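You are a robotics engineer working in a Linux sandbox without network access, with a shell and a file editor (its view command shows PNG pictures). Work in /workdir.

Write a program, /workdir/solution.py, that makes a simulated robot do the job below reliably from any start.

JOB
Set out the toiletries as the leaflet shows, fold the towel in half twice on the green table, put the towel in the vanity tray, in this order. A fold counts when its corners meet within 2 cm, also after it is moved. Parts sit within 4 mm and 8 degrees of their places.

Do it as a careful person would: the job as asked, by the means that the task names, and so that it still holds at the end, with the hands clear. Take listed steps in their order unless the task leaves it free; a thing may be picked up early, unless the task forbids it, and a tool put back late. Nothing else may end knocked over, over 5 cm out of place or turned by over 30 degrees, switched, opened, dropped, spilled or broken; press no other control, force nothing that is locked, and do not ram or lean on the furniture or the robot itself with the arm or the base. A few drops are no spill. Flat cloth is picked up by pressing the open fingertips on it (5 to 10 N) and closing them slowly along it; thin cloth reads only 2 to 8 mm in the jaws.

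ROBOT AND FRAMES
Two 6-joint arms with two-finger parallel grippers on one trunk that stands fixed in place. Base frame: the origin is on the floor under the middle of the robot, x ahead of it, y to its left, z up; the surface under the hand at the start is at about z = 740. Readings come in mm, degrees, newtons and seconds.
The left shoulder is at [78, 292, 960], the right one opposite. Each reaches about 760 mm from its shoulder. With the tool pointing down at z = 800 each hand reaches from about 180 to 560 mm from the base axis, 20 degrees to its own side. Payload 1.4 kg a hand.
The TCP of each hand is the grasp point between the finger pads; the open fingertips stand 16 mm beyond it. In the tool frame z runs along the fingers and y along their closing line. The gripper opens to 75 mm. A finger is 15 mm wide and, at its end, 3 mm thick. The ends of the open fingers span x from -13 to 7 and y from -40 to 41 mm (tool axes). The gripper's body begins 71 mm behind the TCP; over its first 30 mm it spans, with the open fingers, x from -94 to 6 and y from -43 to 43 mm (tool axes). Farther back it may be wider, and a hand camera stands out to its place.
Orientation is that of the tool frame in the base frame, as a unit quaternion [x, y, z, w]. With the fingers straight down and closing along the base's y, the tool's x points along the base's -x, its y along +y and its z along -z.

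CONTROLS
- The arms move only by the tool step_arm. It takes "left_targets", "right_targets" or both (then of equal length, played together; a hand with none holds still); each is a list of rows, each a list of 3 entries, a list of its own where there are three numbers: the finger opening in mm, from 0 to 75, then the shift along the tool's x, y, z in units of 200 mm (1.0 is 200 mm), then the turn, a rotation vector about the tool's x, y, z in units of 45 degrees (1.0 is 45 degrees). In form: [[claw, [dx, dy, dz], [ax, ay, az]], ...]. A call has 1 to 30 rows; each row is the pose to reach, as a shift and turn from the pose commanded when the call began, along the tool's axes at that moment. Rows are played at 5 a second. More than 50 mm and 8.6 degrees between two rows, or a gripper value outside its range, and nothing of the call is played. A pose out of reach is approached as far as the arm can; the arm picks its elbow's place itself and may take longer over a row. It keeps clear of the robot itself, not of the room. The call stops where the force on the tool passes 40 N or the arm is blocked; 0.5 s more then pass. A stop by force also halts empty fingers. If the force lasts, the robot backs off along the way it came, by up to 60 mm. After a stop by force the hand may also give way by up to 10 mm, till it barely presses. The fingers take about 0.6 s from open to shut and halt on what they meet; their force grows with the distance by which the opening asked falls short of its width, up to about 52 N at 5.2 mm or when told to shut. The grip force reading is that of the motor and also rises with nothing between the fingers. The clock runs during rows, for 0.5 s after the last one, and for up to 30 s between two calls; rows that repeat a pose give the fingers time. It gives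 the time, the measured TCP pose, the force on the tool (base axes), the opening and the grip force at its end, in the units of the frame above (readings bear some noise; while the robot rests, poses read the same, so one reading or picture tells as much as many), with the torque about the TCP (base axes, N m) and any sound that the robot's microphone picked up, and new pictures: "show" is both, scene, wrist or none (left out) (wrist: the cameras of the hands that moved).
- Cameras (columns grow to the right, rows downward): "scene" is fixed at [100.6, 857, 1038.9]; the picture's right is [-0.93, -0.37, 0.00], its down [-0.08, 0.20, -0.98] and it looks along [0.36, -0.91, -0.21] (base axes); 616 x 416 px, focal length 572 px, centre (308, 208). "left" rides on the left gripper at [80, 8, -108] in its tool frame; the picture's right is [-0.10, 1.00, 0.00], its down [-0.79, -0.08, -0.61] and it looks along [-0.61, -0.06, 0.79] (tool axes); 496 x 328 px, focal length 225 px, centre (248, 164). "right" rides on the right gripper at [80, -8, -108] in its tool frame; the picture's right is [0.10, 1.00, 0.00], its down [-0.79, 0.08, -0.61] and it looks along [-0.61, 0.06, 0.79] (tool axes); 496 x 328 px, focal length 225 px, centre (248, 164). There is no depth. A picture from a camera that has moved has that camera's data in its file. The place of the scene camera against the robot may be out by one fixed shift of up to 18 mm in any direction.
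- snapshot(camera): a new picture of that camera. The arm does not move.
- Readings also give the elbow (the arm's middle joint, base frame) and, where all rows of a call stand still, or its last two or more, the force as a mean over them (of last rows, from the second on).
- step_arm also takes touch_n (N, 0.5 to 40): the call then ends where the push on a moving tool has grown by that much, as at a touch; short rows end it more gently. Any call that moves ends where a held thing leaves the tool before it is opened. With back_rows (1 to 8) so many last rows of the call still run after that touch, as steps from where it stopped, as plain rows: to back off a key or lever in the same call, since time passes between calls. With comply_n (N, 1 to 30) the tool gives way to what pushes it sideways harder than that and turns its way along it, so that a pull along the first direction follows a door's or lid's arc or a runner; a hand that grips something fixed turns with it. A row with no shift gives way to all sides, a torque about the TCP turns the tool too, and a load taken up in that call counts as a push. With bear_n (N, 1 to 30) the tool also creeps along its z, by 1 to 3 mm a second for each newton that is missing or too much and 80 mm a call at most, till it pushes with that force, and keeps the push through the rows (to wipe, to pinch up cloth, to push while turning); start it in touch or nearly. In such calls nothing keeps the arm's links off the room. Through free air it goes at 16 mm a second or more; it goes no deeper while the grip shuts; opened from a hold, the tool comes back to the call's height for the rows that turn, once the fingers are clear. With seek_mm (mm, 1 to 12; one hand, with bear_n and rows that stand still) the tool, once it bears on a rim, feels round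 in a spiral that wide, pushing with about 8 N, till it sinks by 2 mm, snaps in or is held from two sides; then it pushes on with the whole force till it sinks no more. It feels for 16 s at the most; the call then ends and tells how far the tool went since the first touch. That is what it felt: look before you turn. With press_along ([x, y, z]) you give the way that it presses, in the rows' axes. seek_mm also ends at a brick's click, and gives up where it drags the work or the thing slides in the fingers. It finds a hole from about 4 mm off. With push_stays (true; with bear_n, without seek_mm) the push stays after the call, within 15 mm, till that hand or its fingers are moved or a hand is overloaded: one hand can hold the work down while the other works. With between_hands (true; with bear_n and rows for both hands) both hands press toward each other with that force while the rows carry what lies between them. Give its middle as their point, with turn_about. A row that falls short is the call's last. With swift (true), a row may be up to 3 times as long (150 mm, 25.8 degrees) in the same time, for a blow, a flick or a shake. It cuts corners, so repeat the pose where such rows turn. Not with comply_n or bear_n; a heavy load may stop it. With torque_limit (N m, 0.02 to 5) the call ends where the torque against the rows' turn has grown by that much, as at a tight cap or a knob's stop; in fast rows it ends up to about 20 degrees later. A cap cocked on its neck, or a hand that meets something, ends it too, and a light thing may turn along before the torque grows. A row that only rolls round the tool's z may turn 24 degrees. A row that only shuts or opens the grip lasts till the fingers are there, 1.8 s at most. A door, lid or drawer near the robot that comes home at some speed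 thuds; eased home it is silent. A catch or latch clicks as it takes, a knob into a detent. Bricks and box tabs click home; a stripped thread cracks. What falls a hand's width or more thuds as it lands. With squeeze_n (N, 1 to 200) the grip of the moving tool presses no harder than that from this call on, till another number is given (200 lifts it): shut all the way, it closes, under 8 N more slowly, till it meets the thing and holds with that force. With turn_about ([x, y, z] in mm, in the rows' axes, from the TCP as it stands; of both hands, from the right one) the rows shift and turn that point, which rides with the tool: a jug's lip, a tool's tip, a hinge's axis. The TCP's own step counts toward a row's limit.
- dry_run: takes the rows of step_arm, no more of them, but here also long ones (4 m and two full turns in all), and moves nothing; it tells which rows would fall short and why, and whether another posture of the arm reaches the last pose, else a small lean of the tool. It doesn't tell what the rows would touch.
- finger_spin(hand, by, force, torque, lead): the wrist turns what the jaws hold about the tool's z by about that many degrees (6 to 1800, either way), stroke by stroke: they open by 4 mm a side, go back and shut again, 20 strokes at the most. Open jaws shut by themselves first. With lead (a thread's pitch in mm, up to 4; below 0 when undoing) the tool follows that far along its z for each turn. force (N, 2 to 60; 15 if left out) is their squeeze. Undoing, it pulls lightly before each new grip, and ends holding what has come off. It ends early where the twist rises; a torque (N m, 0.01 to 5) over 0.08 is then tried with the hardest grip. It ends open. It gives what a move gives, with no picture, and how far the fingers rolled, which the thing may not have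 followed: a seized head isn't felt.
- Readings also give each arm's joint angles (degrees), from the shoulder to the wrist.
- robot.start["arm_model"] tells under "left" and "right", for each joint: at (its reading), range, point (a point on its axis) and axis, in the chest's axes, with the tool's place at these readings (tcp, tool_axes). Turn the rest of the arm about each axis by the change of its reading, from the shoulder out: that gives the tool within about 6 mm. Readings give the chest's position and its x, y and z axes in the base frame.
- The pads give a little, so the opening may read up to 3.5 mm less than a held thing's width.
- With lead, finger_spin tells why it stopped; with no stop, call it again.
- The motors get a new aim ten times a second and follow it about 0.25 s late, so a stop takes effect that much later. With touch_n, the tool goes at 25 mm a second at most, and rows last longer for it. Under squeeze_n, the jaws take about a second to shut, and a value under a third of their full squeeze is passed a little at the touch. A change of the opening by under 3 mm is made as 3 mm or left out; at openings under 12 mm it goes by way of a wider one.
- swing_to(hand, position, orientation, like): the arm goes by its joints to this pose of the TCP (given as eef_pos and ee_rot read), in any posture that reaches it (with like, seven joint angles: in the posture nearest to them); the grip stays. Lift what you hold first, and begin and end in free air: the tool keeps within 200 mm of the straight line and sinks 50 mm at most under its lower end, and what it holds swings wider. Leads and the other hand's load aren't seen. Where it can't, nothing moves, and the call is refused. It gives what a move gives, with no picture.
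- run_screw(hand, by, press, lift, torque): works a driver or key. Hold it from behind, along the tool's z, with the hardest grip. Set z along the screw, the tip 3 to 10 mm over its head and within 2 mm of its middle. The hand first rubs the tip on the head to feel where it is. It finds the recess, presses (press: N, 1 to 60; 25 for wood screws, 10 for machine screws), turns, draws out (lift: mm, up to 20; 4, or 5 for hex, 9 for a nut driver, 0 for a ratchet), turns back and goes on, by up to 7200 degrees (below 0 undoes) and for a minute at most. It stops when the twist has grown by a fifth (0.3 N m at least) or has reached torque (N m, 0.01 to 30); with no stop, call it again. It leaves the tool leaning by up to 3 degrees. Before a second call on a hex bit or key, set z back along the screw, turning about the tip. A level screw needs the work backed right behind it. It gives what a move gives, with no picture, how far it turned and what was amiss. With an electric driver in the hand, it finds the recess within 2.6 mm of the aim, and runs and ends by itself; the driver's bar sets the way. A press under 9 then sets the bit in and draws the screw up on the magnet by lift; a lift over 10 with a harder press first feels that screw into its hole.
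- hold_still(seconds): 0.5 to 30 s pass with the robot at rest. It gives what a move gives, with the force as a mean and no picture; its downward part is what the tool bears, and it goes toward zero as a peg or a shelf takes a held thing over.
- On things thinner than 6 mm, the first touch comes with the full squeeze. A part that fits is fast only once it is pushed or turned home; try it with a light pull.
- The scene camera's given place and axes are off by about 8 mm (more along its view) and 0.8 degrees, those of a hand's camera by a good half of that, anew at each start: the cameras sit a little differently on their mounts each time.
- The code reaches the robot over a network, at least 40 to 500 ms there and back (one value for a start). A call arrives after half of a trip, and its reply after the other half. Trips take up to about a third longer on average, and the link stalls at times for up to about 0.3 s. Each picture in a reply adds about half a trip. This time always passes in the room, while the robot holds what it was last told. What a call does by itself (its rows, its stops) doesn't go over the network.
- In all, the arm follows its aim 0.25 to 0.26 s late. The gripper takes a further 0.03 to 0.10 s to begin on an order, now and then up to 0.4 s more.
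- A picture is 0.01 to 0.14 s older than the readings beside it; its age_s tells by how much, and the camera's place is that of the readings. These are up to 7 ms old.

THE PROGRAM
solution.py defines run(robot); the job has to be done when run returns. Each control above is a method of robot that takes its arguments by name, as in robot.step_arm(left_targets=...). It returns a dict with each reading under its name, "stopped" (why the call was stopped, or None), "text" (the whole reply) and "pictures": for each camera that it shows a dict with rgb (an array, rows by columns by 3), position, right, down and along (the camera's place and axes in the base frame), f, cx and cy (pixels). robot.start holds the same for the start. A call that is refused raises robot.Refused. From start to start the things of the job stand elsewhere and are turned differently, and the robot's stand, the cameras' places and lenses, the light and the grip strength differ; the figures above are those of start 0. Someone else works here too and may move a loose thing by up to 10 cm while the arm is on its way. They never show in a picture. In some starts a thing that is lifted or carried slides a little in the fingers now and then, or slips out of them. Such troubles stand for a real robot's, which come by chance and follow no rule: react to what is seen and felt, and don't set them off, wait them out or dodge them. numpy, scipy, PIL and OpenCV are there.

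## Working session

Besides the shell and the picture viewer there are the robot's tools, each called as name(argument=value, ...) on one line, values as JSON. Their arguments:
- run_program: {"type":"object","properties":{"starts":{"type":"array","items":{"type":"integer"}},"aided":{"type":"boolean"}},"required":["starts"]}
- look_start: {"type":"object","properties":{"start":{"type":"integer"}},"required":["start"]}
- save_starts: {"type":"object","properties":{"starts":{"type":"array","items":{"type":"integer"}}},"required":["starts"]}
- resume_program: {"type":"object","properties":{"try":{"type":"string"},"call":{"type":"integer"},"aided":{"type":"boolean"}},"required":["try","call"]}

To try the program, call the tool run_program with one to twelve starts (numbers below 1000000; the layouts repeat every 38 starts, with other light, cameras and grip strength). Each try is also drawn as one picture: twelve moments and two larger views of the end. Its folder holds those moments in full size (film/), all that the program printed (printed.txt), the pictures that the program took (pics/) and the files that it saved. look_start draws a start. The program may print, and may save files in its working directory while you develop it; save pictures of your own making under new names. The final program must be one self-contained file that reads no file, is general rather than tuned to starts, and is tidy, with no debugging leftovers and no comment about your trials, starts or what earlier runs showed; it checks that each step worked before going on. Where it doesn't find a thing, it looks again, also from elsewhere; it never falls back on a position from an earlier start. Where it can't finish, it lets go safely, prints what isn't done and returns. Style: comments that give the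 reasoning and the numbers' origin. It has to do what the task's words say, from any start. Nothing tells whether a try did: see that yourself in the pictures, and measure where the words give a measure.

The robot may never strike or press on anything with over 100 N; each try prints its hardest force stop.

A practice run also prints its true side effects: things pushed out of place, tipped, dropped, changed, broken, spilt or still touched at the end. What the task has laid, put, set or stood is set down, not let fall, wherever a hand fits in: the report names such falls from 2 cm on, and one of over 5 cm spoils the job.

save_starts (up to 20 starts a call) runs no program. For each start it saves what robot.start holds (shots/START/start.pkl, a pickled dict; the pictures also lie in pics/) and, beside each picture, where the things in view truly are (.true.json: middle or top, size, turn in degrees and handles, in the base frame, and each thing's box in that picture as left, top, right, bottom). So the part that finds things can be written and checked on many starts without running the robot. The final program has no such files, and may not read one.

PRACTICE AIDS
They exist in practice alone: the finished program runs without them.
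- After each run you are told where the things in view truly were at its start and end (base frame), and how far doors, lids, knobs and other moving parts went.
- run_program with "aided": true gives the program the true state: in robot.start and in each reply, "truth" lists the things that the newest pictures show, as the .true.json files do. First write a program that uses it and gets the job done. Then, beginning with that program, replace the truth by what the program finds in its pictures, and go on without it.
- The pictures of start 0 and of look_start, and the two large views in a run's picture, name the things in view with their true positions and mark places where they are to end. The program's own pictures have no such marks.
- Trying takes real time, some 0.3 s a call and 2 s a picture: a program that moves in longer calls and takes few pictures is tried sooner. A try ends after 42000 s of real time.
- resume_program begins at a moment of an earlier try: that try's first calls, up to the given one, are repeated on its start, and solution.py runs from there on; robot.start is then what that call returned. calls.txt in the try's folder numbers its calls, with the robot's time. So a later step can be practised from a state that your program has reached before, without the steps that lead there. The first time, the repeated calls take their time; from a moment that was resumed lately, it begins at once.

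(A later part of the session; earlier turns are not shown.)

```bash
cd /workdir && sed -n 1,420p src/60_towel.py
```

```text
# ---------------------------------------------------------------- the towel

# The towel's outline as the hand cameras measure it: flat, folded once, and twice with its bulging crease.
SIZE, STRIP, PACKET = np.array([[395.0, 277.0], [400.0, 143.5], [203.0, 142.0]])
CLOTH, PRESSED = 5.5, 3.5  # a layer's thickness, loose and under a fingertip
ONE_EDGE, ONE_LOOP = 3.6, 5.2  # the fingers read less than this on one layer, and about 3.8 and 8 on two
PINCH = np.array([2.0, 0.0, TIP])  # where the shut fingertips meet the table (tool axes)
HEM = 22.0  # an edge is held this far from its corners: a finger's width and some room for error
HANG = 265.0  # the towel's width, less what is between the fingers

# Ways to pinch the cloth: how far inside the edge the inner finger comes down, the opening, and how many layers lie
# under the inner and the outer finger. With less depth an edge slides out; with more, a loop is drawn in beside it.
Grip = namedtuple("Grip", "depth jaws inner outer")
SHEET, DOUBLE, CREASE = Grip(21, 43, 1, 0), Grip(28, 48, 2, 0), Grip(35, 58, 4, 0)
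UPPER_EDGE, LOOP = Grip(21, 43, 2, 2), Grip(66, 36, 2, 2)


class Undone(Failure):
    """A fold is not good, so the towel has to be opened again."""


def from_plinth(points):
    return norm(np.maximum(points - PLINTH, 0)[..., :2])


def strain(arm, points, nearest, farthest):
    """A cost for working outside these distances from the shoulder, or close to the robot's plinth."""
    radius = norm((points - arm.base)[..., :2])
    return (np.maximum(nearest - radius, 0) ** 2 / 100 + np.maximum(radius - farthest, 0) ** 2 / 400
            + np.maximum(75 - from_plinth(points), 0) ** 2 / 8)


class Outline:
    """The towel as seen from above: what no picture shows to be bare table."""

    def __init__(self, room, views, around, in_tray=False):
        self.views = views  #dbg
        self.chart = Chart(around[:2] - 420, around[:2] + 420, 2.0)
        cells = at(self.chart.cells, TRAY_TOP if in_tray else TABLE_Z + CLOTH)
        seen = sum(view.sample(view.free, cells) > 0.9 for view in views)
        bare = sum(view.sample(view.table(4) | (in_tray & view.wood()), cells) > 0.5 for view in views)
        ground = room.chart.read(room.table if in_tray else room.bare, cells) > 3
        ground &= (room.tray.to_own(cells)[..., 1] > BAY_MIDDLE[1] - BAY_HALF[1] - 10) & (seen > 0)
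        rest = ground & (bare <= 0.3 * seen)
        self.mask = largest(ndimage.binary_opening(rest, np.ones((13, 13))))
        self.mask = ndimage.binary_dilation(self.mask, iterations=30, mask=ndimage.binary_opening(rest, iterations=1))
        self.mask = ndimage.binary_fill_holes(self.mask)
        if not self.mask.any():
            raise Failure("the towel is not in sight")
        self.points = cells[self.mask]
        self.middle = self.points.mean(0)
        # The pictures disagree by some millimetres. That shrinks the outline, but not their mean vote.
        self.votes = (1 - bare / np.maximum(seen, 1)) * ndimage.binary_dilation(self.mask, iterations=8, mask=ground)
        self.cover = len(self.points) * self.chart.step ** 2 / SIZE.prod()
        ring = max(cv2.findContours(self.mask.astype(np.uint8), cv2.RETR_EXTERNAL, cv2.CHAIN_APPROX_NONE)[0], key=len)
        ring = ndimage.gaussian_filter1d(cells[ring[:, 0, 1], ring[:, 0, 0]], 1.2, axis=0, mode="wrap")
        way = np.r_[0, np.cumsum(norm(np.diff(ring, axis=0)))]
        # The rim runs anticlockwise in steps of 4 mm.
        self.rim = rim = between(ring, np.interp(np.arange(0, way[-1], 4), way, np.arange(len(way))))
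        self.normals = np.cross(unit(np.roll(rim, -2, 0) - np.roll(rim, 2, 0)), UP)
        self.bends = wrap(bearing(np.roll(rim, -9, 0) - np.roll(rim, -2, 0))
                          - bearing(np.roll(rim, 2, 0) - np.roll(rim, 9, 0)))

    def frame(self, size):
        """The rectangle of this size that holds the outline and shares most edge with it: corners, anticlockwise
        and starting with a long side."""
        shifts, best = np.arange(-120, 121, 2.0), []
        for yaw in np.arange(0, 180, 1.5):
            axes = turn(yaw * UP)[:, :2]
            own = ((self.rim - self.middle) @ axes)[..., None] - shifts
            out = np.abs(own) - size[:, None] / 2
            facing = np.sign(own) * (self.normals @ axes)[..., None] > 0.96
            score = (facing / (1 + (out / 6) ** 2) - np.clip(out - 6, 0, 20) / 10).sum(0) - 0.1 * np.abs(shifts)
            best.append((score.max(1).sum(), yaw, *shifts[score.argmax(1)]))
        _, yaw, *shift = max(best)
        return self.middle + (shift + size / 2 * [[-1, -1], [1, -1], [1, 1], [-1, 1]]) @ turn(yaw * UP)[:, :2].T

    def plain_part(self, ends):
        """The ends of that part of a frame's side which the rim follows, short of anything turned in at a corner."""
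        way = unit(ends[0] - ends[1])
        along = (self.rim - ends[1])[norm(np.cross(self.rim - ends[1], way)) < 12] @ way
        along = np.array([along.max(initial=SIZE[0] / 2), along.min(initial=SIZE[0] / 2)])
        return ends[1] + np.outer(along + np.clip(along - [SIZE[0], 0], -15, 15), way)

    def girth(self, point, way):
        """The mean width of a band of 60 mm that crosses the towel at a point with this bearing."""
        band = np.abs((self.chart.cells - point[:2]) @ heading(way + 90)[:2]) < 30
        return self.votes[band].sum() * self.chart.step ** 2 / 60


def best_match(view, probes, signs):
    """The index of that set of points which best shows cloth (sign 1) and what it lies on (-1) where it should."""
    cloth = cv2.GaussianBlur(view.free * np.where(view.table(4) | view.wood(), -1.0, 1.0), (0, 0), 1.0)
    scores = view.sample(cloth, probes) @ signs
    best = np.unravel_index(scores.argmax(), scores.shape)
    view.score = scores[best] / len(signs), view.sample(view.free, probes[best]).mean()  #dbg
    if scores[best] < 0.55 * max(view.sample(view.free, probes[best]).sum(), 0.6 * len(signs)):
        note("  no match", np.array(view.score))  #dbg
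        raise Failure("the towel's edge is not where it should be")
    return best


def sharpen_corner(view, corner, inward):
    """Where a square corner of cloth on the bare table lies, from a guess of it and of its diagonal's bearing."""
    leg = grid(np.arange(8, 60, 6), [-5, -3, -1, 1, 3, 5]).reshape(-1, 2)
    probes, signs = at(np.r_[leg, leg[:, ::-1]], 0.0), np.tile(np.sign(leg[:, 1]), 2)
    for step, count in ((2.5, 20), (0.6, 5)):
        places = at(corner[:2] + grid(*[step * np.arange(-count, count + 1)] * 2).reshape(-1, 2), TABLE_Z + CLOTH / 2)
        yaws = inward + step * np.arange(-6, 7, 2)
        i, j = best_match(view, places[:, None, None] + probes @ turn(np.outer(45 - yaws, UP)), signs)
        corner, inward = places[i], yaws[j]
    note("  corner", view.arm.name, corner, inward, np.array(view.score))  #dbg
    return corner


def missing_tip(view, corner, inward):
    """How much of a corner's diagonal is tucked under. Any corner looks blunt by up to 6 mm."""
    missing = view.sample(view.table(4), corner + np.outer(np.arange(0.5, 25), heading(inward))).sum()
    return missing * (missing > 8)


def sharpen_edge(view, point, inward):
    """Where an edge of cloth on the bare table lies, from a guess of a point of it and the bearing across it."""
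    probes = at(grid([-7, -5, -3, -1, 1, 3, 5, 7], np.arange(-24, 25, 6)).reshape(-1, 2), CLOTH)
    places = point + np.outer(np.arange(-35, 35, 0.5), heading(inward))
    return places[best_match(view, places[:, None] + probes @ turn(-inward * UP), np.sign(probes[:, 0]))]


def top_inset(view, corner, inward, layers):
    """The way from this corner of the outline to the top layer's corner. Seen from outside, each layer's edge
    is a step from dark to bright; the innermost step along either side is the top layer's."""
    depths = np.arange(-4.0, 50)
    leg = at(grid(np.arange(24, 52, 3), depths), 0.0)
    points = at(corner + np.array([leg, leg[..., [1, 0, 2]]]) @ turn((45 - inward) * UP), TABLE_Z + layers * CLOTH + 2)
    light = view.sample(np.log(cv2.GaussianBlur(view.light, (0, 0), 0.8) + 10), points)
    fine, coarse = (ndimage.gaussian_filter(light, (0, 0.5, blur), (0, 0, 1)) for blur in (1, 5))
    sharp = (fine - coarse > 0.04) & (ndimage.minimum_filter1d(view.sample(view.free, points), 11) > 0.9)
    return at(np.median((sharp * depths).max(2), 1)[::-1], 0.0) @ turn((45 - inward) * UP)


def corner_gap(view, corner, inward):
    """How far apart the two corners at the strip's right end are. The upper layer's edge is a dark line that slants,
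    so only its last 12 mm are read. A slack corner also stands higher, which overstates the longer gaps."""
    depths = np.arange(-8, 45, 0.5)
    points = corner + at(grid(np.arange(0, 19, 1.5), depths), 0.0) @ turn((45 - inward) * UP)
    lower = depths[0] + 0.5 * np.median(view.sample(view.table(4), at(points[5:], TABLE_Z + CLOTH / 2)) @ (depths < 10))
    light = view.sample(np.log(cv2.GaussianBlur(view.light, (0, 0), 0.8) + 10), at(points[:9], TABLE_Z + 2 * CLOTH + 2))
    upper = depths[(ndimage.gaussian_filter1d(light.mean(0), 2, order=2) * (depths > lower + 3)).argmax()]
    return 6.5 + 0.72 * (upper - lower)


def line(left, right, depth=0.0):
    """The middle of a line that far inside an edge with these ends, and the bearing across it."""
    inward = bearing(left - right) - 90
    return at((left + right) / 2, TABLE_Z) + depth * heading(inward), inward


def over(point, inward, *steps):
    """Stations for a hold, from steps (forth, up, tilt) that count from a point."""
    return [(point + forth * heading(inward) + up * UP, inward, *tilt) for forth, up, *tilt in steps]


class Hold:
    """One or both hands on an edge of the towel. They are led by a point on the line that they grip and by the
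    bearing `inward`, across the edge, in which the cloth lay from it at first."""

    def __init__(self, room, grip, places, *stations):
        """`places` tells how far to the left of the point each arm grips."""
        self.room, self.body, self.grip, self.places, self.hung = room, room.body, grip, places, False
        self.tilt = np.degrees(np.arcsin((grip.inner - grip.outer) * PRESSED / grip.jaws))  # both fingertips then bear
        self.sags, self.pitches, self.turns = dict.fromkeys(places, 0.0), {}, {}
        self.choose_turns(*stations)

    def choose_turns(self, *stations):
        """Of the two ways in which a hand can be turned, take the one that suits all stations (point, inward)."""
        for arm in self.places:
            aims = np.array([inward - bearing(self.spot(arm, point, inward) - arm.base) for point, inward in stations])
            self.turns[arm] = min((90, -90), key=lambda side: np.abs(wrap(aims + side)).max())

    def spot(self, arm, point, inward):
        return point + self.places[arm] * heading(inward + 90) + self.sags[arm] * UP

    def pose(self, arm, point, inward, tilt=0.0, gap=0.0):
        """The hand's place, axes and pitch along the edge. A tilt of the fingers toward `inward` only bends the
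        cloth, while any other turn twists it. Open fingers keep exactly to the tilt."""
        leans = [0] if gap else np.arange(-80, 81, 8)
        off, pitch, lean = grid([-16, -8, 0, 8, 16], np.arange(-20, 61, 5), leans).reshape(-1, 3).T
        R = turn(np.outer(-self.tilt - tilt - lean, heading(inward + 90))) @ tool(inward + self.turns[arm] + off, pitch)
        p = self.spot(arm, point, inward) - R @ PINCH
        twist = 1.5 * np.abs(pitch - self.pitches[arm]) if self.pitches else 0.7 * np.abs(pitch)
        cost = 2 * np.abs(off) + 0.6 * np.abs(lean) + twist
        if gap:  # an open hand starts farther out, with its inner finger on the spot
            cost[~arm.solve(p - gap / 2 * heading(inward), R, margin=5.0)[1]] = np.inf
        for elbow in (58, 42, 0) if point[2] < TABLE_Z + 70 else (0,):  # a nearly straight arm is hard to steer
            best = self.room.best_pose(arm, p, R, cost, gap, ["arms"], 5.0, elbow)
            if best is not None:
                self.info = (off[best], pitch[best], lean[best])  #dbg
                return p[best], R[best], pitch[best]
        raise Failure("a part of the towel is out of reach")

    def reaches(self, stations):
        try:
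            return all(self.pose(arm, *station) for station in stations for arm in self.places)
        except Failure:
            return False

    def hover(self, point, inward):
        """Open the hands over their places and look."""
        for arm in self.places:
            p, R, _ = self.pose(arm, point, inward, gap=self.grip.jaws)
            self.room.travel(arm, p - self.grip.jaws / 2 * heading(inward) + 75 * UP, R)
            self.body.grip(arm, self.grip.jaws, squeeze_n=200)
        return [self.body.look(arm) for arm in self.places]

    def pinch(self, point, inward):
        """The inner finger holds the cloth down while the outer one sweeps the edge up against it."""
        jaws, height = self.grip.jaws, self.grip.inner * PRESSED
        across = heading(inward) * np.cos(np.radians(self.tilt)) + UP * np.sin(np.radians(self.tilt))
        poses = {arm: self.pose(arm, point + height * UP, inward, gap=jaws) for arm in self.places}
        opened = {arm: (p - jaws / 2 * across, R) for arm, (p, R, _) in poses.items()}
        # A first touch tells the true height: 5 mm of error would be 4 N of pressure.
        self.body.move_all({arm: [(p + 35 * UP, R), (p - np.clip(3.5 * arm.give(), 4, 8) * UP, R)]
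                            for arm, (p, R) in opened.items()}, speed=45)
        felt = {arm: (arm.pose()[0] - p)[2] for arm, (p, _) in opened.items()}
        self.body.move_all({arm: [(p + (felt[arm] + z) * UP, R) for z in (14, 2)]
                            for arm, (p, R) in opened.items()}, speed=60)
        gaps = np.r_[jaws, np.linspace(jaws, 0, 18), 0, 0]
        for _ in range(4):
            try:  # without a push from the side, the soft arm would let the inner finger slide by 8 mm first
                self.body.track({arm: (arm.solve(p + felt[arm] * UP - gaps[:, None] / 2 * across, R, arm.q)[0], gaps)
                                 for arm, (p, R, _) in poses.items()}, press=5.5, way=0.35 * across - UP)
                break
            except Slipped:  # the cloth gives way between the pads as it rises: go on from there
                opening = max(arm.opening for arm in poses)
                gaps = np.r_[opening, opening, gaps[gaps < opening], 0]
        for arm, (p, _, pitch) in poses.items():  # an arm that reaches far is truly lower than it reads
            self.sags[arm], self.pitches[arm] = arm.pose()[0][2] - p[2] + height, pitch
            note("  pinch", arm.name, (arm.pose()[0] - p) @ turn(inward * UP), "gap", arm.opening, arm.force, "pitch", pitch, "felt", felt[arm])  #dbg
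        self.check()

    def check(self):
        if min(arm.opening for arm in self.places) < 1.2:
            raise Slipped("the towel is not in the fingers")

    def lead(self, stations, speed=100.0):
        """Go through (point, inward) or (point, inward, tilt)."""
        self.body.move_all({arm: [self.pose(arm, *station)[:2] for station in stations] for arm in self.places}, speed)
        for arm in self.places: note("  led", arm.name, (arm.pose()[0] - self.pose(arm, *stations[-1])[0]) @ turn(stations[-1][1] * UP), np.array(self.info), "gap", arm.opening)  #dbg
        self.check()

    def let_go(self, outward, share=1.0):
        """Open toward the side on which the edge is to fall (by a share of that where room is short), and rise."""
        poses, way, self.places = {arm: arm.pose() for arm in self.places}, share * heading(outward), {}
        self.body.move_all({arm: [(p + 4 * UP + 12 * way, R, 24), (p + 22 * UP + 25 * way, R, 24 + 20 * share)]
                            for arm, (p, R) in poses.items()}, speed=25)
        self.body.move_all({arm: [(p + 85 * UP + 25 * way, R)] for arm, (p, R) in poses.items()})


class Towel:
    """Spreads the towel, folds it and brings it into the tray. It lies to the left of the tray, so the left arm does
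    what takes one hand."""

    def __init__(self, room):
        self.room, self.body, self.arm = room, room.body, room.body.left
        hidden = (room.bare > 10) & (room.seen > 1) & (room.green <= 0.2 * room.seen)
        self.middle = at(room.chart.cells.reshape(-1, 2)[room.chart.depth(hidden).argmax()], TABLE_Z)
        self.creased, self.hold, self.site = False, None, None
        self.spurned = []  # places where a side could not be taken
        self.tucks = 0.0, 0.0  # how much was tucked under at the two corners that are held
        self.slack = 7.0  # how much shorter than the lower layer the first fold lays the upper one
        self.lowest_corner = None  # the left one of the lower layer, as seen before it was covered
        self.axis = None  # once it is folded twice, the bearing from the second crease to the open end

    def put_away(self):
        """Take the steps in turn. Each begins with a look at what the one before has left."""
        steps = [self.first_fold, self.second_fold, self.check_packet, self.stow]
        done = tries = refolds = 0
        while done < len(steps):
            try:
                steps[done]()
                done, tries = done + 1, 0
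            except Failure as failure:
                note("FAILED", done, failure)  #dbg
                self.set_down()
                tries += 1
                if isinstance(failure, Undone) or (tries > 3 and done in (1, 2)):
                    done, tries, refolds = 0, 0, refolds + 1
                if refolds > 7 or tries > 9:
                    raise

    def survey(self, distance=430, in_tray=False):
        """Take pictures until each part of the towel's surroundings shows in two of them."""
        arm = self.room.nearer_arm(self.middle) if in_tray else self.arm
        self.room.make_way(arm)
        if arm.gap:
            self.body.grip(arm, 0)
        views = [self.room.look_at(arm, self.middle, distance) or self.body.look(arm)]
        while True:
            outline = Outline(self.room, views, self.middle, in_tray)
            spots = (outline.rim + 25 * outline.normals)[::8]
            lack = np.maximum(2 - sum(view.sample(view.free, spots) > 0.9 for view in views), 0)
            if len(views) > 5 or (lack.max() < 2 and lack.mean() < 0.2):
                break
            views.append(self.room.look_over(views[0], spots, lack ** 2))
        if self.room.tray_astray(views):
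            self.room.look_at_tray()
            self.room.make_way(arm)
            outline = Outline(self.room, views, self.middle, in_tray)
        self.middle = outline.middle
        shot(self.room, outline)  #dbg
        return outline

    def draw_back(self):
        """Draw the heap away from the toiletries, in case it covers one."""
        start = at(self.survey().middle, TABLE_Z + 3)
        ends = start + 130 * heading(self.room.tray.yaw + np.array([90, 65, 115, 40]))
        self.slide(np.linspace(start, ends[self.within_reach(ends).argmax()], 3))

    def choose_site(self):
        """Where both hands fold best: the middle of the folded towel's open edge, and the bearing across it."""
        tray = self.room.tray
        x, y, yaw = grid(np.arange(-235, 40, 10), np.arange(300, 640, 10), np.arange(-50, 31, 5)).reshape(-1, 3).T
        places = tray.to_room(at(np.c_[x, y], TABLE_Z))
        strip = at(np.array([[0, 1], [0, -1], [1, -1], [1, 1]]) * SIZE[::-1] / 2, 0.0)
        corners = places[:, None] + strip @ turn(np.outer(-yaw, UP))
        spine = np.linspace(corners[:, 1:3].mean(1), corners[:, ::3].mean(1), 5)  # the way of the second fold
        cost = (20 * self.off_table(corners, np.array([55, 55, 25, 25, 55, 55, 55, 25]))
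                + strain(self.body.left, corners, 280, 450).sum(1) + strain(self.body.left, spine, 290, 900).sum(0)
                + strain(self.body.right, corners[:, 1:3], 280, np.array([440, 520])).sum(1))
        for i in np.argsort(cost)[:300:3]:
            site = places[i], yaw[i]
            hold = Hold(self.room, SHEET, self.span(SIZE[0], 15), site)
            if hold.reaches(over(*site, (-10, 11), (0, HANG + 45), (170, 115))):
                note("site", *site, tray.to_own(site[0]), cost[i], cost.min())  #dbg
                return site
        raise Failure("there is no room on the table to fold the towel")

    def off_table(self, corners, margin):
        marks = np.concatenate([corners, (corners + np.roll(corners, 1, -2)) / 2], -2)
        return (np.maximum(margin - self.room.chart.read(self.room.bare, marks), 0) ** 2 / 80).sum(-1)

    def askew(self, corners):
        """For the two long sides of rectangles: how far they are turned from facing the robot."""
        return np.abs(wrap(bearing(corners[..., ::2, :] - corners[..., 1::2, :]) - 90 - self.site[1]))

    def awkwardness(self, corners):
        """For the two long sides of rectangles: how hard it is for both hands to take them by their ends."""
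        left, right = corners[..., ::2, :], corners[..., 1::2, :]
        cost = strain(self.body.left, left, 250, 470) + strain(self.body.right, right, 250, 530)
        cost += sum(np.maximum(50 - norm((left + right) / 2 - place), 0) for place in self.spurned)
        return cost + self.askew(corners) ** 2 / 200

    def misplacement(self, corners, care, shunned):
        """How badly rectangles lie: off the bare table or, as far as that is of concern yet, so that no long side
        but a shunned one is handy. Then turning counts most, since a half turn leads through worse places."""
        cost = 6 * (np.sqrt(9 + self.awkwardness(corners)) - 3)
        cost += 4 * shunned.any() * np.maximum(self.askew(corners) - 20, 0)
        return self.off_table(corners, 30) / 2 + care * np.where(shunned, np.inf, cost).min(-1)

    def best_stroke(self, outline, corners, tired, care, shunned):
        """The straight stroke (worth, from, to) that promises to open most of what the outline lacks of its frame,
        and to leave the towel well placed. It tries other directions than the tired ones."""
        ways, middle = heading(np.arange(0, 360, 15.0)), outline.middle
        lack = np.maximum((corners @ ways.T).max(0) - (outline.rim @ ways.T).max(0) - 6, 0)
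        ends = (outline.rim @ ways.T).argmax(0)
        sharp = ndimage.maximum_filter1d(outline.bends, 5, mode="wrap")[ends] > 75
        inner = outline.points[outline.chart.depth(outline.mask)[outline.mask] > 20]
        inner = inner[self.within_reach(inner)]
        ahead, aside = (inner - middle) @ ways.T, (inner - middle) @ np.cross(ways, UP).T
        which = np.tile(np.repeat(np.arange(len(ways)), 5), 2)
        start = inner[np.repeat(np.r_[ahead.argmax(0), (ahead - np.abs(aside)).argmax(0)], 5)]
        way = heading(bearing(start - middle) + np.tile([-50, -25, 0, 25, 50], 2 * len(ways)))
        pushed = np.maximum((outline.rim @ way.T).max(0) - (start * way).sum(1) - 50, 0)
        centre, turned, unrolled, risk = np.tile(middle, (len(start), 1)), np.zeros(len(start)), 0.0, 0.0
        best = (-np.inf, None, None)
        for length in np.arange(20, 341, 20.0):
            # A sheet dragged at one point turns as a body would whose radius of gyration is 130 mm.
            lever = start + (length - 10) * way - centre
            spin = np.cross(lever, 20 * way) / (130 ** 2 + norm(lever)[:, None] ** 2)
            shift = 20 * way - np.cross(spin, lever)
            centre, turned = centre + shift, turned + np.degrees(spin[:, 2])
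            # What is tucked under at the trailing side sticks to the table and unrolls at half the speed.
            outward = heading(bearing(ways) + turned[:, None])
            moves = shift[:, None] + np.cross(spin[:, None], 180 * outward)
            back = -(moves * outward).sum(2)
            unrolled = unrolled + back / 2 * (back > 0.8 * norm(moves))
            gain = np.minimum(lack, np.maximum(unrolled - 15, 0)).sum(1) / 4
            gain += np.minimum(lack[which], length / 2) * np.where(sharp[which], 1.0, 0.2) * (pushed < 20)
            gain *= np.prod([1 - 0.7 * np.maximum(way @ old, 0) ** 8 for old in tired] or [1], 0)
            after = centre[:, None] + (np.r_[corners, outline.rim[::6]] - middle) @ turn(-turned[:, None] * UP)
            # A part that gets over the table's edge pulls the rest after it, and the forecast worsens with the length.
            risk = risk + np.maximum(20 + 0.15 * length - self.room.chart.read(self.room.table, after[:, 4:]).min(1), 0)
            harm = max(care, 1) ** 2 * (risk + 0.2 * pushed) + 0.02 * length
            worth = gain - harm - self.misplacement(after[:, :4], care, shunned)
            worth[~self.within_reach(start + length * way)] = -np.inf
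            i = worth.argmax()
            if worth[i] > best[0]:
                best = worth[i], start[i], start[i] + length * way[i]
                why = gain[i], self.misplacement(corners, care, shunned), self.misplacement(after[:, :4], care, shunned)[i], risk[i], pushed[i], turned[i], length  #dbg
        note("stroke", np.array(why), "lack", lack.max())  #dbg
        return best[0] + self.misplacement(corners, care, shunned), best[1], best[2]

    def within_reach(self, points):
        radius = norm((points - self.arm.base)[..., :2])
        return (radius > 210) & (radius < 630) & (self.room.chart.read(self.room.bare, points) > 30)

    def near_side(self, corners):
        """The left and right end of a rectangle's handier long side."""
        return corners.reshape(2, 2, 3)[self.awkwardness(corners).argmin()]

    def spread(self):
        """Stroke the towel until it lies flat with a long side in reach, and return that side's ends. Where strokes
        lead nowhere, lift it and lay it down anew. Tucks at the far side do no harm: they fall out when it hangs."""
        tired, widest, plucks = [], 0.0, 0
        for count in range(40):
            outline = self.survey()
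            corners = outline.frame(SIZE)
            for a, b in zip(corners, np.roll(corners, 1, 0)): mark(a, (255, 255, 255), to=b)  #dbg
            sides = corners.reshape(2, 2, 3)
            plain = np.array([outline.plain_part(ends) for ends in sides])
```

```bash
cd /workdir && sed -n 420,780p src/60_towel.py
```

```text
            plain = np.array([outline.plain_part(ends) for ends in sides])
            # Two hands need 220 mm between them.
            usable = (norm(plain[:, 0] - plain[:, 1]) > 220 + 2 * HEM) & (outline.cover > 0.65)
            if outline.cover > widest + 0.03:
                tired, widest = [], outline.cover
            stalled = len(tired) > 2 and usable.any()
            shunned = stalled & ~usable
            side = np.where(shunned, np.inf, self.awkwardness(corners)).argmin()
            flat = norm(sides[side][:, None] - outline.rim).min(1).max() < 12 and outline.cover > 0.93
            note("misses", norm(sides[:, :, None] - outline.rim).min(2), "plain", norm(plain[:, 0] - plain[:, 1]), side, "tired", len(tired))  #dbg
            care = 2.0 if stalled else 1.0 if flat else 0.5 ** len(tired)
            worth, start, end = self.best_stroke(outline, corners, tired[-3:], care, shunned)
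            if flat and worth < care * (5 + count) and self.can_take(sides[side]):
                note("SPREAD", sides[side])  #dbg
                return sides[side]
            try:
                if stalled and not flat and self.can_shake(plain[side]):
                    widest = 0.0
                    self.shake_out(plain[side])
                elif len(tired) > (14 if stalled else 5) or (self.creased and outline.cover < 0.6):
                    widest, plucks, self.creased = 0.0, plucks + 1, False
                    self.pluck(outline, plucks - 1)
                else:
                    mark(start, (0, 255, 255), "%.0f" % worth, to=end)  #dbg
                    tired, self.middle = tired + [unit(end - start)], corners.mean(0) + 0.7 * (end - start)
                    self.slide(at(np.linspace(start, end, 3), TABLE_Z + 3))
            except Failure as failure:  #dbg
                note("spread:", failure); self.set_down()  #dbg
            except Failure:
                self.set_down()
        raise Undone("the towel could not be spread out")

    def slide(self, points, turned=0.0, gap=26.0):
        """Lay the fingertips lightly on the cloth and take it along through these points, turning it so far."""
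        arm, pitch, turns = self.arm, np.arange(0, 76, 4), np.linspace(-turned / 2, turned / 2, len(points))
        for off in (0, 15, -15, 30, -30, 50, -50):
            poses = []
            for point, yaw in zip(points, bearing(points.mean(0) - arm.base) + off + turns):
                R = tool(yaw, pitch)
                best = self.room.best_pose(arm, point - R @ PINCH, R, pitch, gap, margin=6.0, elbow=36)
                poses += [] if best is None else [(point - R[best] @ PINCH, R[best])]
            if len(poses) == len(points):
                break
        else:
            raise Failure("a part of the towel is out of reach")
        p, R = poses[0]
        self.room.travel(arm, p + 90 * UP, R)
        self.body.move(arm, (p + 60 * UP, R, gap), (p, R), speed=90)
        self.body.move(arm, *poses[1:], speed=90, press=2.0)
        note("  slid", arm.pose()[0] - poses[-1][0], arm.force)  #dbg
        p, R = arm.pose()
        self.body.move(arm, (at(p, TABLE_Z + 120), R))

    def span(self, length, shift=0.0, tucks=(0.0, 0.0)):
        """The hands' places for a hold near both ends of an edge. A tucked tip is left free, so that it falls out."""
        left, right = length / 2 - HEM - np.array(tucks)
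        return {self.body.left: shift + left, self.body.right: shift - right}

    def two_handed(self, ends, grip=None):
        return Hold(self.room, grip or SHEET, self.span(norm(ends[0] - ends[1])), line(*ends), self.site)

    def can_take(self, ends):
        """Whether both hands get at the ends of an edge, with some room for error."""
        point, inward = line(*ends, SHEET.depth)
        stations = [(point + 8 * way, inward, 0.0, SHEET.jaws) for way in heading(inward + np.arange(0, 360, 90))]
        return self.room.chart.read(self.room.bare, ends).min() > 18 and self.two_handed(ends).reaches(stations)

    def can_shake(self, ends):
        return self.can_take(ends) and self.runway(self.two_handed(ends)) is not None

    def hang(self, point, inward, goal):
        """Lift the gripped edge until the towel hangs free, bring it over a goal and let it come to rest."""
        self.hold.lead(over(point, inward, (5, 40), (40, 150)))
        self.hold.hung = True
        start, turned = point + 40 * heading(inward), wrap(self.site[1] - inward)
        self.hold.lead([(at(start + part * (goal - start), TABLE_Z + HANG + 45), inward + part * turned)
                        for part in np.linspace(0, 1, 4)])
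        self.body.call("hold_still", seconds=1.0)
        tw(self, "hanging", "scene")  #dbg

    def runway(self, hold):
        """The stations for laying the towel flat while drawing it toward the robot, or None if there is no room."""
        site, ahead = self.site
        steps = np.array([(0, HANG + 18), (-60, HANG - 26), (10 - HANG, 45), (-25 - HANG, 14), (-70 - HANG, 36)])
        for aside, forth in grid([0, 50, 100], np.arange(290, 160, -20)).reshape(-1, 2):
            stations = over(site + aside * heading(ahead - 90), ahead, *(steps + [forth, 0]))
            if hold.reaches(stations):  # the last is where the fingers open to
                return stations[:-1]
        return None

    def lay_out(self, *taken):
        """Lay the towel down flat; if it has just been taken, hang it up first."""
        stations = self.runway(self.hold)
        if stations is None:
            raise Failure("there is no room to lay the towel down")
        if taken:
            self.hang(*taken, stations[0][0])
        self.middle = at((stations[0][0] + stations[-1][0]) / 2, TABLE_Z)
        self.hold.lead(stations, speed=70)
        tw(self, "laid out", "scene")  #dbg
        self.hold.let_go(self.site[1] + 180)

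    def shake_out(self, ends):
        """Lift the towel by a part of its edge, so that whatever is tucked under falls out."""
        self.hold, taken = self.two_handed(ends), line(*ends, SHEET.depth)
        self.hold.hover(*taken)
        self.hold.pinch(*taken)
        tw(self, "taken")  #dbg
        self.lay_out(*taken)

    def pluck(self, outline, number):
        """Lift the towel by its top layer at a corner of the outline, another one each time, so that it falls open."""
        peaks = np.flatnonzero(outline.bends == ndimage.maximum_filter1d(outline.bends, 31, mode="wrap"))
        points = at(outline.rim[peaks] - LOOP.depth * outline.normals[peaks], TABLE_Z)
        # Folding leaves the towel's own corners at the near left.
        cost = (strain(self.arm, points, 260, 480) + np.maximum(70 - outline.bends[peaks], 0)
                - 15 * outline.normals[peaks] @ heading(self.site[1] + 150))
        best = np.argsort(cost)[number % min(3, len(peaks))]
        inward = bearing(-outline.normals[peaks[best]])
        for deeper in (0, 14, -10, 28):
            taken = points[best] + deeper * heading(inward), inward
            self.set_down()
            self.hold = Hold(self.room, LOOP, {self.arm: 0.0}, taken)
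            self.hold.hover(*taken)
            self.hold.pinch(*taken)
            if self.arm.opening < ONE_LOOP:
                break
        tw(self, "plucked", "left")  #dbg
        self.hold.places, side = {self.arm: 120.0}, self.hold.turns[self.arm]
        self.hold.choose_turns(self.site)
        inward += side - self.hold.turns[self.arm]  # a loop is the same from both sides
        self.lay_out(taken[0] - 120 * heading(inward + 90), inward)

    def set_down(self):
        """After a mishap, put down what is still in the hands, and lift them."""
        hold = self.hold
        if hold and hold.places and hold.hung:
            with suppress(Failure):
                for arm in [arm for arm in hold.places if arm.opening < 1.2]:
                    del hold.places[arm]
                    self.room.park(arm)
                if hold.places:
                    self.lay_out()
        if hold and hold.places:
            for arm in [arm for arm in hold.places if arm.opening > 1.2 and arm.gap == 0]:
                p, R = arm.pose()
                with suppress(Failure):
                    self.body.move(arm, (at(p, min(p[2], self.room.tray.ground(p) + 40)), R), speed=60)
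            with suppress(Failure):
                hold.let_go(0.0, 0.0)
        self.body.lift_hands()

    @staticmethod
    def aim(views, ends):
        """The ends of a long side, each as the hand that is over it sees it."""
        ends = [sharpen_corner(view, end, line(*ends)[1] + side) for view, end, side in zip(views, ends, (-45, 45))]
        if abs(norm(ends[0] - ends[1]) - SIZE[0]) > 25:
            raise Failure("the towel's corners are not where they should be")
        return np.array(ends)

    def take_side(self, grip, ends, insets=0.0):
        """Pinch a long side near its corners, which lie so far inside these ends. Returns the line gripped."""
        self.hold = hold = self.two_handed(ends + insets, grip)
        views = hold.hover(*line(*ends, grip.depth))
        ends = self.aim(views, ends) + insets
        self.tucks = [missing_tip(view, end, line(*ends)[1] + side) for view, end, side in zip(views, ends, (-45, 45))]
        note("  tucks", np.array(self.tucks))  #dbg
        hold.places = self.span(norm(ends[0] - ends[1]), 0, self.tucks)
        tw(self, "hover")  #dbg
        hold.pinch(*line(*ends, grip.depth))
        tw(self, "pinched", "left", "right")  #dbg
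        return line(*ends, grip.depth)

    def take_upper_edge(self):
        """Take a first fold that went askew by its upper layer again. Returns the line gripped, or None."""
        for _ in range(3):
            outline = self.survey()
            ends = self.near_side(outline.frame(STRIP))
            if not (0.4 < outline.cover < 0.6 and self.can_take(ends)):
                break
            note("UPPER")  #dbg
            with suppress(Failure):
                seen = [self.inspect(end, line(*ends)[1] + side, 2)[:2] for end, side in zip(ends, (-45, 45))]
                ends, insets = map(np.array, zip(*seen))
                taken = self.take_side(UPPER_EDGE, ends, np.clip(insets, -20, 20))
                if max(arm.opening for arm in self.body.arms) < ONE_EDGE:
                    return taken
            if self.hold.places:
                self.hold.let_go(line(*ends)[1] + 180)
        return None

    def first_fold(self):
        """Hang the towel from both hands by a long side, lay its lower half down away from the robot, and bring
        the upper half back over it."""
        site, ahead = self.site = self.choose_site()
        taken = self.creased and self.take_upper_edge()
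        if not taken:
            ends = self.spread()
            self.spurned.append(ends.mean(0))
            taken = self.take_side(SHEET, ends)
            self.spurned.pop()
        hold = self.hold
        taut = SIZE[0] + 6  # the soft arms give by about that much
        hold.places = self.span(taut, 0, self.tucks)
        # The lower edge hangs up to 50 mm off plumb. It is first trailed over the table, so that it cannot tuck under.
        for back in range(90, 19, -10):
            run_up = over(site, ahead, (-back, HANG + 45), (-back, HANG + 18), (20 - back, HANG - 2 - back / 7))
            behind = run_up[0][0] + np.outer(np.linspace(-0.5, 0.5, 9), taut * heading(ahead + 90))
            if from_plinth(behind).min() > 50 and hold.reaches(run_up):
                break
        note("  run-up", back)  #dbg
        self.hang(*taken, run_up[0][0])
        self.middle = site + STRIP[1] / 2 * heading(ahead)
        hold.lead(run_up[1:] + over(site, ahead, (68, HANG - 30), (170, 115)), speed=70)
        hold.lead(over(site, ahead, (138, 105), (90, 96), (55, 72)), speed=70)
        ends = site + np.outer([0.5, -0.5], SIZE[0] * heading(ahead + 90))
        ends = self.aim([self.body.look(arm) for arm in hold.places], ends)
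        # The second fold makes the inner layer some 21 mm too long (pi times the layers' spacing).
        # So lay it a little slack, and short of the end that will be turned over.
        hold.places, self.lowest_corner = self.span(SIZE[0] - self.slack, 7 + self.slack / 2, self.tucks), ends[0]
        tw(self, "coming back", "scene")  #dbg
        hold.lead(over(*line(*ends), (24, 35), (14, 2 * CLOTH)), speed=40)  # 14 mm of the edge are in the fingers
        tw(self, "down")  #dbg
        hold.let_go(line(*ends)[1] + 180)
        tw(self, "FOLD1", "scene")  #dbg
        self.creased = True

    def inspect(self, corner, inward, layers):
        """Look closely at a corner from outside. Returns its place, the way on to the top layer's, and the view."""
        off, pitch = grid(np.arange(-40, 41, 10), np.arange(-10, 41, 5)).reshape(-1, 2).T
        R = tool(inward + off, pitch)
        p = corner - R @ (self.arm.mount()[0] + 200 * np.array([-0.29, 0.0, 0.96]))
        hidden = from_plinth(self.arm.camera(p, R)[0]) < 15
        best = self.room.best_pose(self.arm, p, R, 0.5 * np.abs(off) + np.abs(pitch - 25) + 1e3 * hidden, 0.0)
        if best is not None:
            self.room.travel(self.arm, p[best], R[best], (TABLE_Z + 90, CRUISE))
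        view = (best is None and self.room.look_at(self.arm, corner, 250)) or self.body.look(self.arm)
        corner = sharpen_corner(view, corner, inward)
        note("  inset", layers, top_inset(view, corner, inward, layers), best is not None)  #dbg
        return at(corner, TABLE_Z), top_inset(view, corner, inward, layers), view

    def check_corner(self, corner, inward, layers):
        """Make sure that a corner's layers meet across the strip. Returns its place, how far short the top layer
        ends along the strip, and the view."""
        corner, inset, view = self.inspect(corner, inward, layers)
        across, along, _ = np.abs(inset @ turn(self.site[1] * UP))
        if across > 16:
            raise Undone("the towel's corners do not meet")
        return corner, along, view

    def second_fold(self):
        """Turn the strip's right end over onto its left end, so that the new crease faces the tray."""
        outline, depth = self.survey(), DOUBLE.depth
        left, right = self.near_side(outline.frame(STRIP))
        inward = bearing(left - right)
        # A layer that overshoots the other by 13 mm makes the strip wider by half of that; a tuck makes it narrower.
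        widths = [outline.girth(end + step * heading(inward), inward - 90) for end, step in ((left, -42), (right, 42))]
        note("  widths", np.array(widths))  #dbg
        tw(self, "strip")  #dbg
        if np.abs(np.array(widths) - STRIP[1]).max() > 6.5:
            raise Undone("the first fold is askew")
        # The upper layer should cover the left end, and be short of the right one by 14 mm at the corner and by 10
        # farther along the edge. The corners must meet within 20 mm, and the readings are good to about 2.5.
        left, bare, _ = self.check_corner(left, inward - 135, 2)
        right, short, view = self.check_corner(right, inward - 45, 2)
        gap = corner_gap(view, right, inward - 45)
        note("  gap", gap, short, self.slack)  #dbg
        if bare > 9 or gap > 17 or not 5.5 <= short <= 16.5:
            # About half of the error is the arm's, and comes again.
            self.slack += np.clip(np.mean([14 - gap, 10 - short]), -8, 8) / 2
            raise Undone("the towel's corners do not meet")
        inward = bearing(left - right)
        # Where the grip is to come down, from the left end. An upper layer that stands out there hides the lowest
        # one's corners, and one that is very short at the right end is barely gripped and stays behind.
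        overlap = np.clip((left - self.lowest_corner) @ heading(inward), -6, 8)
        inside = depth + 4.5 + 0.6 * overlap - 1.5 * max(short - 13, 0)
        note("  inside", overlap, short, inside)  #dbg
        # The grip is nearer to the loose corners than to the creased side, which is stiff and follows by itself.
        # They swing out by 2 mm as they fall.
        left, right = [left, right] + np.outer(STRIP[1] / 3 + np.array([2, 0]), heading(inward - 90))
        self.hold = hold = Hold(self.room, DOUBLE, {self.arm: 0.0}, (right, inward), (left, inward))
        right = sharpen_edge(hold.hover(right + depth * heading(inward), inward)[0], right, inward)
        hold.pinch(right + depth * heading(inward), inward)
        tw(self, "pinched", "left")  #dbg
        radius = SIZE[0] / 2 - depth  # the arc stays lower than that, so that it does not pull at the half that lies
        arc = [(-7 - (radius - 7) * np.cos(a), 7 * a + 0.8 * radius * np.sin(a), -hold.tilt * min(a / 2, 1))
               for a in np.radians(np.arange(20, 161, 20))]
        hold.lead(over((left + right) / 2, inward, *arc), speed=70)
        left = sharpen_edge(self.body.look(self.arm), left, inward + 180)
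        tw(self, "over")  #dbg
        hold.lead(over(left, inward, (-inside, 40, -hold.tilt), (-inside, 20, -hold.tilt)), speed=40)
        tw(self, "down", "left")  #dbg
        hold.let_go(inward)
        tw(self, "FOLD2", "scene")  #dbg
        self.middle, self.axis = left - SIZE[0] / 4 * heading(inward), inward

    def find_packet(self):
        """Find the twice folded towel. Returns its length and width, and its rim in the tray's frame."""
        outline = self.survey(330, in_tray=True)
        corners = outline.frame(PACKET)
        self.axis += wrap(bearing(corners[1] - corners[0]) - self.axis, 180)
        own = (outline.rim - outline.middle) @ turn(self.axis * UP)
        self.middle = at(outline.middle + turn(self.axis * UP) @ (own.min(0) + own.max(0)) / 2, TABLE_Z)
        # Its sheen on the table can pass for cloth, so three bands are measured each way.
        size = np.median([[outline.girth(self.middle + part * width * heading(self.axis + way + 90), self.axis + way)
                           for part in (-0.3, 0, 0.3)] for way, width in zip((0, 90), PACKET[::-1])], 1)
        note("packet", self.room.tray.to_own(self.middle), self.axis, size)  #dbg
        return size, self.room.tray.to_own(outline.rim)

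    def check_packet(self):
        size, _ = self.find_packet()
        if (size > PACKET + 13).any() or (size < PACKET - 24).any():  # a half that overshoots makes it larger
            raise Undone("the second fold is askew")
        # The corners must meet within 20 mm, and the reading is good to about 2.
        if self.check_corner(self.middle + turn(self.axis * UP) @ at(size / 2, 0.0), self.axis - 135, 4)[1] > 17.5:
            raise Undone("the towel's corners do not meet")
        self.room.look_at_tray()

    def stow(self):
        """Slide the packet up to the tray and draw it in over the rim by its crease. It is never hung up, since that
        shifts its layers."""
        size, rim = self.find_packet()
        room, tray = self.room, self.room.tray
        arm, last = room.nearer_arm(tray.to_room(at(BAY_MIDDLE, 0.0))), tray.yaw + 90
        places = tray.to_room([[x, 295, TABLE_Z] for x in (-40, -55, -70, -85)])
        stage = places[np.maximum(norm((places - arm.base)[:, :2]), 650).argmin()]
        if rim[:, 1].min() > TRAY_HALF[1]:  # under two fingers set wide, it follows 92 % of the hand's turn
            room.make_way(self.arm)
            way = at(np.linspace(self.middle, stage, 3), TABLE_Z + 4 * PRESSED)
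            self.slide(way, wrap(last - self.axis) / 0.92, 70.0)
            self.middle, self.axis = stage, last
            size, rim = self.find_packet()
            pk(self, "STAGED")  #dbg
        if rim[:, 1].max() > TRAY_HALF[1] + 10:
            room.make_way(arm)
            # The drag ends with the crease against the bay's far wall.
            inward, end = self.axis, tray.to_room([-38, -39, TRAY_FLOOR])
            crease = self.middle - size[0] / 2 * heading(inward)
            crease[2] = tray.ground(crease)
            self.hold = hold = Hold(room, CREASE, {arm: 0.0}, (crease, inward), (end, last))
            step = CREASE.depth * heading(inward)
            point = sharpen_edge(hold.hover(crease + step, inward)[0], crease, inward) + step
            hold.pinch(point, inward)
            pk(self, "pinched", arm.name)  #dbg
            # The hand leans away from the toiletries as it comes down, and overshoots so that the open end drops in.
            approach = over(point, inward, (-8, 30), (-30, 50)) + over(end, last, (120, 60, -15), (60, 42, -25))
            landing = over(end, last, (-9, 26, -30), (0, 22, -30))
            hold.lead(approach[:4 if crease[2] == TABLE_Z else 1] + landing, speed=60)
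            pk(self, "laid", "scene", arm.name)  #dbg
            hold.let_go(last + 180, 0.4)
            self.middle, self.axis = end + 70 * heading(last), last
            size, rim = self.find_packet()
        pk(self, "STOWED", "scene")  #dbg
        if (np.abs(rim[:, :2]) > TRAY_HALF + 10).any():
            raise Failure("the towel is not all in the tray")
        if (size > PACKET + 20).any():
            raise Failure("the towel's layers have shifted on the way into the tray")
```

```bash
cd /workdir && cat src/70_run.py src/00_head.py; cat ov2.sh; cat ed.py; cat judge.py; ls
```

```text
# ---------------------------------------------------------------- the job

def run(robot):
    body, to_do = Body(robot), ["set out the toiletries", "fold the towel twice and put it in the tray"]
    keep(body=body)  #dbg
    try:
        tray, views = calibrate(body)
        room = Room(body, tray, views)
        towel = Towel(room)
        keep(tray=tray, room=room, towel=towel)  #dbg
        toiletries = Toiletries(room, views, towel)
        toiletries.set_out()
        note("SETOUT")  #dbg
        del to_do[0]
        towel.put_away()
        to_do = ["make sure that the toiletries are still in their wells"]
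        toiletries.set_out(toiletries.take_stock(toiletries.items))
        to_do = ["draw the hands back"]
        room.park(*body.arms)
        note("DONE")  #dbg
    except (Failure, robot.Refused, ValueError) as failure:  # the last comes from a fit with nothing to go on
        note(_tb.format_exc())  #dbg
        print("Stopped, since %s. Not done: %s." % (failure, "; ".join(to_do)))
        with suppress(Failure, robot.Refused):  # each step puts down what it holds when it fails
            for arm in body.arms:
                body.grip(arm, min(arm.opening + 20, OPEN))
            body.lift_hands()
"""Set out the toiletries, fold the towel twice and lay it in the vanity tray.

The arms are soft and their readings are off by degrees, while a well leaves 1.4 mm of play. So the program
  1. calibrates each arm and its hand camera on the tray, whose edges it knows, and maps the table;
  2. finds each item by colour and shape, grips it, and feels it into its well;
  3. strokes the crumpled towel flat, folds it lengthwise with both hands and crosswise with one;
  4. draws the folded towel into the tray, and looks at the toiletries once more.
Each step is checked in new pictures, and done again from what they show if it has not worked.

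Lengths are in mm and angles in degrees, in the base frame unless said otherwise. The sizes and colours of the things
are measured in the hand cameras' pictures, and the arms' properties from their readings against their commands.
"""
from collections import namedtuple
from contextlib import suppress

import cv2
import numpy as np
from scipy import ndimage
from scipy.spatial.transform import Rotation

TABLE_Z = 740.0
UP = np.array([0.0, 0.0, 1.0])
OPEN = 75.0
TIP = 16.0  # the fingertips stand this far beyond the TCP


class Failure(Exception):
    """A step did not work."""


class Slipped(Failure):
    """The hand has lost what it held."""


# ---------------------------------------------------------------- geometry

def turn(degrees):
    """Rotation matrices for rotation vectors."""
    return Rotation.from_rotvec(np.radians(degrees)).as_matrix()


def turn_of(matrix):
    """Rotation vectors for rotation matrices."""
    return np.degrees(Rotation.from_matrix(matrix).as_rotvec())


def tool(yaw, pitch=0.0, roll=0.0):
    """Tool axes. With no pitch the fingers point down and the camera looks
    toward `yaw`; pitch swings the fingertips out that way."""
    angles = np.stack(np.broadcast_arrays(yaw, -np.asarray(pitch), roll), -1)
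    return Rotation.from_euler("ZYX", angles, degrees=True).as_matrix() @ np.diag([-1.0, 1.0, -1.0])


def align(a, b):
    """The smallest rotation that turns the unit vector a into b."""
    axis = np.cross(a, b)
    return turn(unit(axis) * np.degrees(np.arctan2(norm(axis), np.dot(a, b))))


def heading(yaw):
    """Level unit vectors."""
    yaw = np.radians(yaw)
    return np.stack([np.cos(yaw), np.sin(yaw), 0 * yaw], -1)


def bearing(v):
    return np.degrees(np.arctan2(v[..., 1], v[..., 0]))


def wrap(angle, period=360.0):
    return (angle + period / 2) % period - period / 2


def norm(v):
    return np.linalg.norm(v, axis=-1)


def unit(v):
    return v / (norm(v)[..., None] + 1e-9)


def at(xy, z):
    """The given points, moved to height z."""
    xy = np.asarray(xy, float)[..., :2]
    return np.concatenate([xy, np.broadcast_to(z, xy.shape[:-1])[..., None]], -1)


def grid(*axes):
    return np.stack(np.meshgrid(*axes, indexing="ij"), -1)


def between(rows, places):
    """Rows read off at fractional places."""
    return np.stack([np.interp(places, np.arange(len(rows)), column) for column in np.transpose(rows)], -1)


def apply(R, v):
    """R @ v for stacks of matrices and vectors."""
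    return np.einsum("...ij,...j->...i", R, v)


for d in runs/$1_start*; do echo -n "== ${d#*start}: "; grep -E "FAILED|SPREAD|FOLD1|FOLD2|STOWED|DONE|TROUBLE|REFUSED|\]   gap|spread:|plucked|taken|UPPER|inset 4" $d/notes.txt | sed -E 's/^\[[0-9]+\] +//; s/SPREAD.*/SPREAD/; s/(FOLD1|FOLD2) .* D/\1/; s/(STAGED|STOWED) .* D/\1/; s/(plucked|taken) .*/\1/; s/; the commanded.*//; s/stopped in row [0-9]+//; s/the towel.s //; s/ +/ /g' | tr '\n' '|' | cut -c1-1500; cat $d/printed.txt; done
def sub(f,*pairs):
    f='/workdir/'+f; s=open(f).read()
    for a,b in zip(pairs[::2],pairs[1::2]):
        assert s.count(a)==1,(s.count(a),a)
        s=s.replace(a,b)
    open(f,'w').write(s)
def between(f,a,b,new):
    f='/workdir/'+f; s=open(f).read(); assert s.count(a)==1,(s.count(a),a); i=s.index(a); j=s.index(b,i) if b else len(s)
    open(f,'w').write(s[:i]+new+s[j:])
"""corner spreads from pasted end corners"""
import sys,numpy as np
for l in sys.stdin:
    n,c=l.split(' ',1); C=np.array(eval(c),float)
    print(n,'level %.1f'%np.linalg.norm((C[:,None]-C)[...,:2],axis=-1).max(),end=' | ')
an1.py
an10.py
an10b.py
an11.py
an12.py
an13.py
an14.py
an15.py
an16.py
an17.py
an18.py
an19.py
an2.py
an20.pkl
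an20.py
an21.py
an22.pkl
an22.py
an23.py
an24.py
an25.py
an26.py
an27.py
an28.py
an3.py
an4.py
an5.py
an6.py
an7.py
an8.py
an9.py
bd0.py
both.py
build.py
cases.pkl
ck0.py
col0.py
col1.py
col2.py
col3.pkl
col3.py
col4.py
col5.py
col6.pkl
col6.py
col7.py
dr0.py
ed.py
exp
fr0.pkl
fr0.py
fr1.py
fr2.py
in0.pkl
in0.py
in1.py
in2.py
in3.py
in4.py
in5.py
in6.py
in7.py
it0.py
it1.py
it2.py
it3.py
it4.pkl
it4.py
it5.py
it6.py
it7.py
it8.py
it9.py
judge.py
kin.py
ks.py
lay.py
mk30.py
mo0.py
mo1.py
mo2.py
mo3.py
mo4.py
mo5.py
mo6.py
mo7.py
mo8.py
mo9.py
mont.py
nf.sh
ov.sh
ov2.sh
pics
pl0.py
pl1.py
pl2.py
pl3.py
pl4.py
rg0.py
rg1.py
rm0.py
rp.py
runs
rw0.py
shots
shots.py
si0.py
si1.py
slips.py
solution.py
sp.sh
src
st0.py
start0
summ.py
t1.py
t2.py
tip0.py
tip1.py
tn0.py
tr0.py
tr1.pkl
tr1.py
tr2.pkl
tr2.py
tr3.py
tr4.py
v
```

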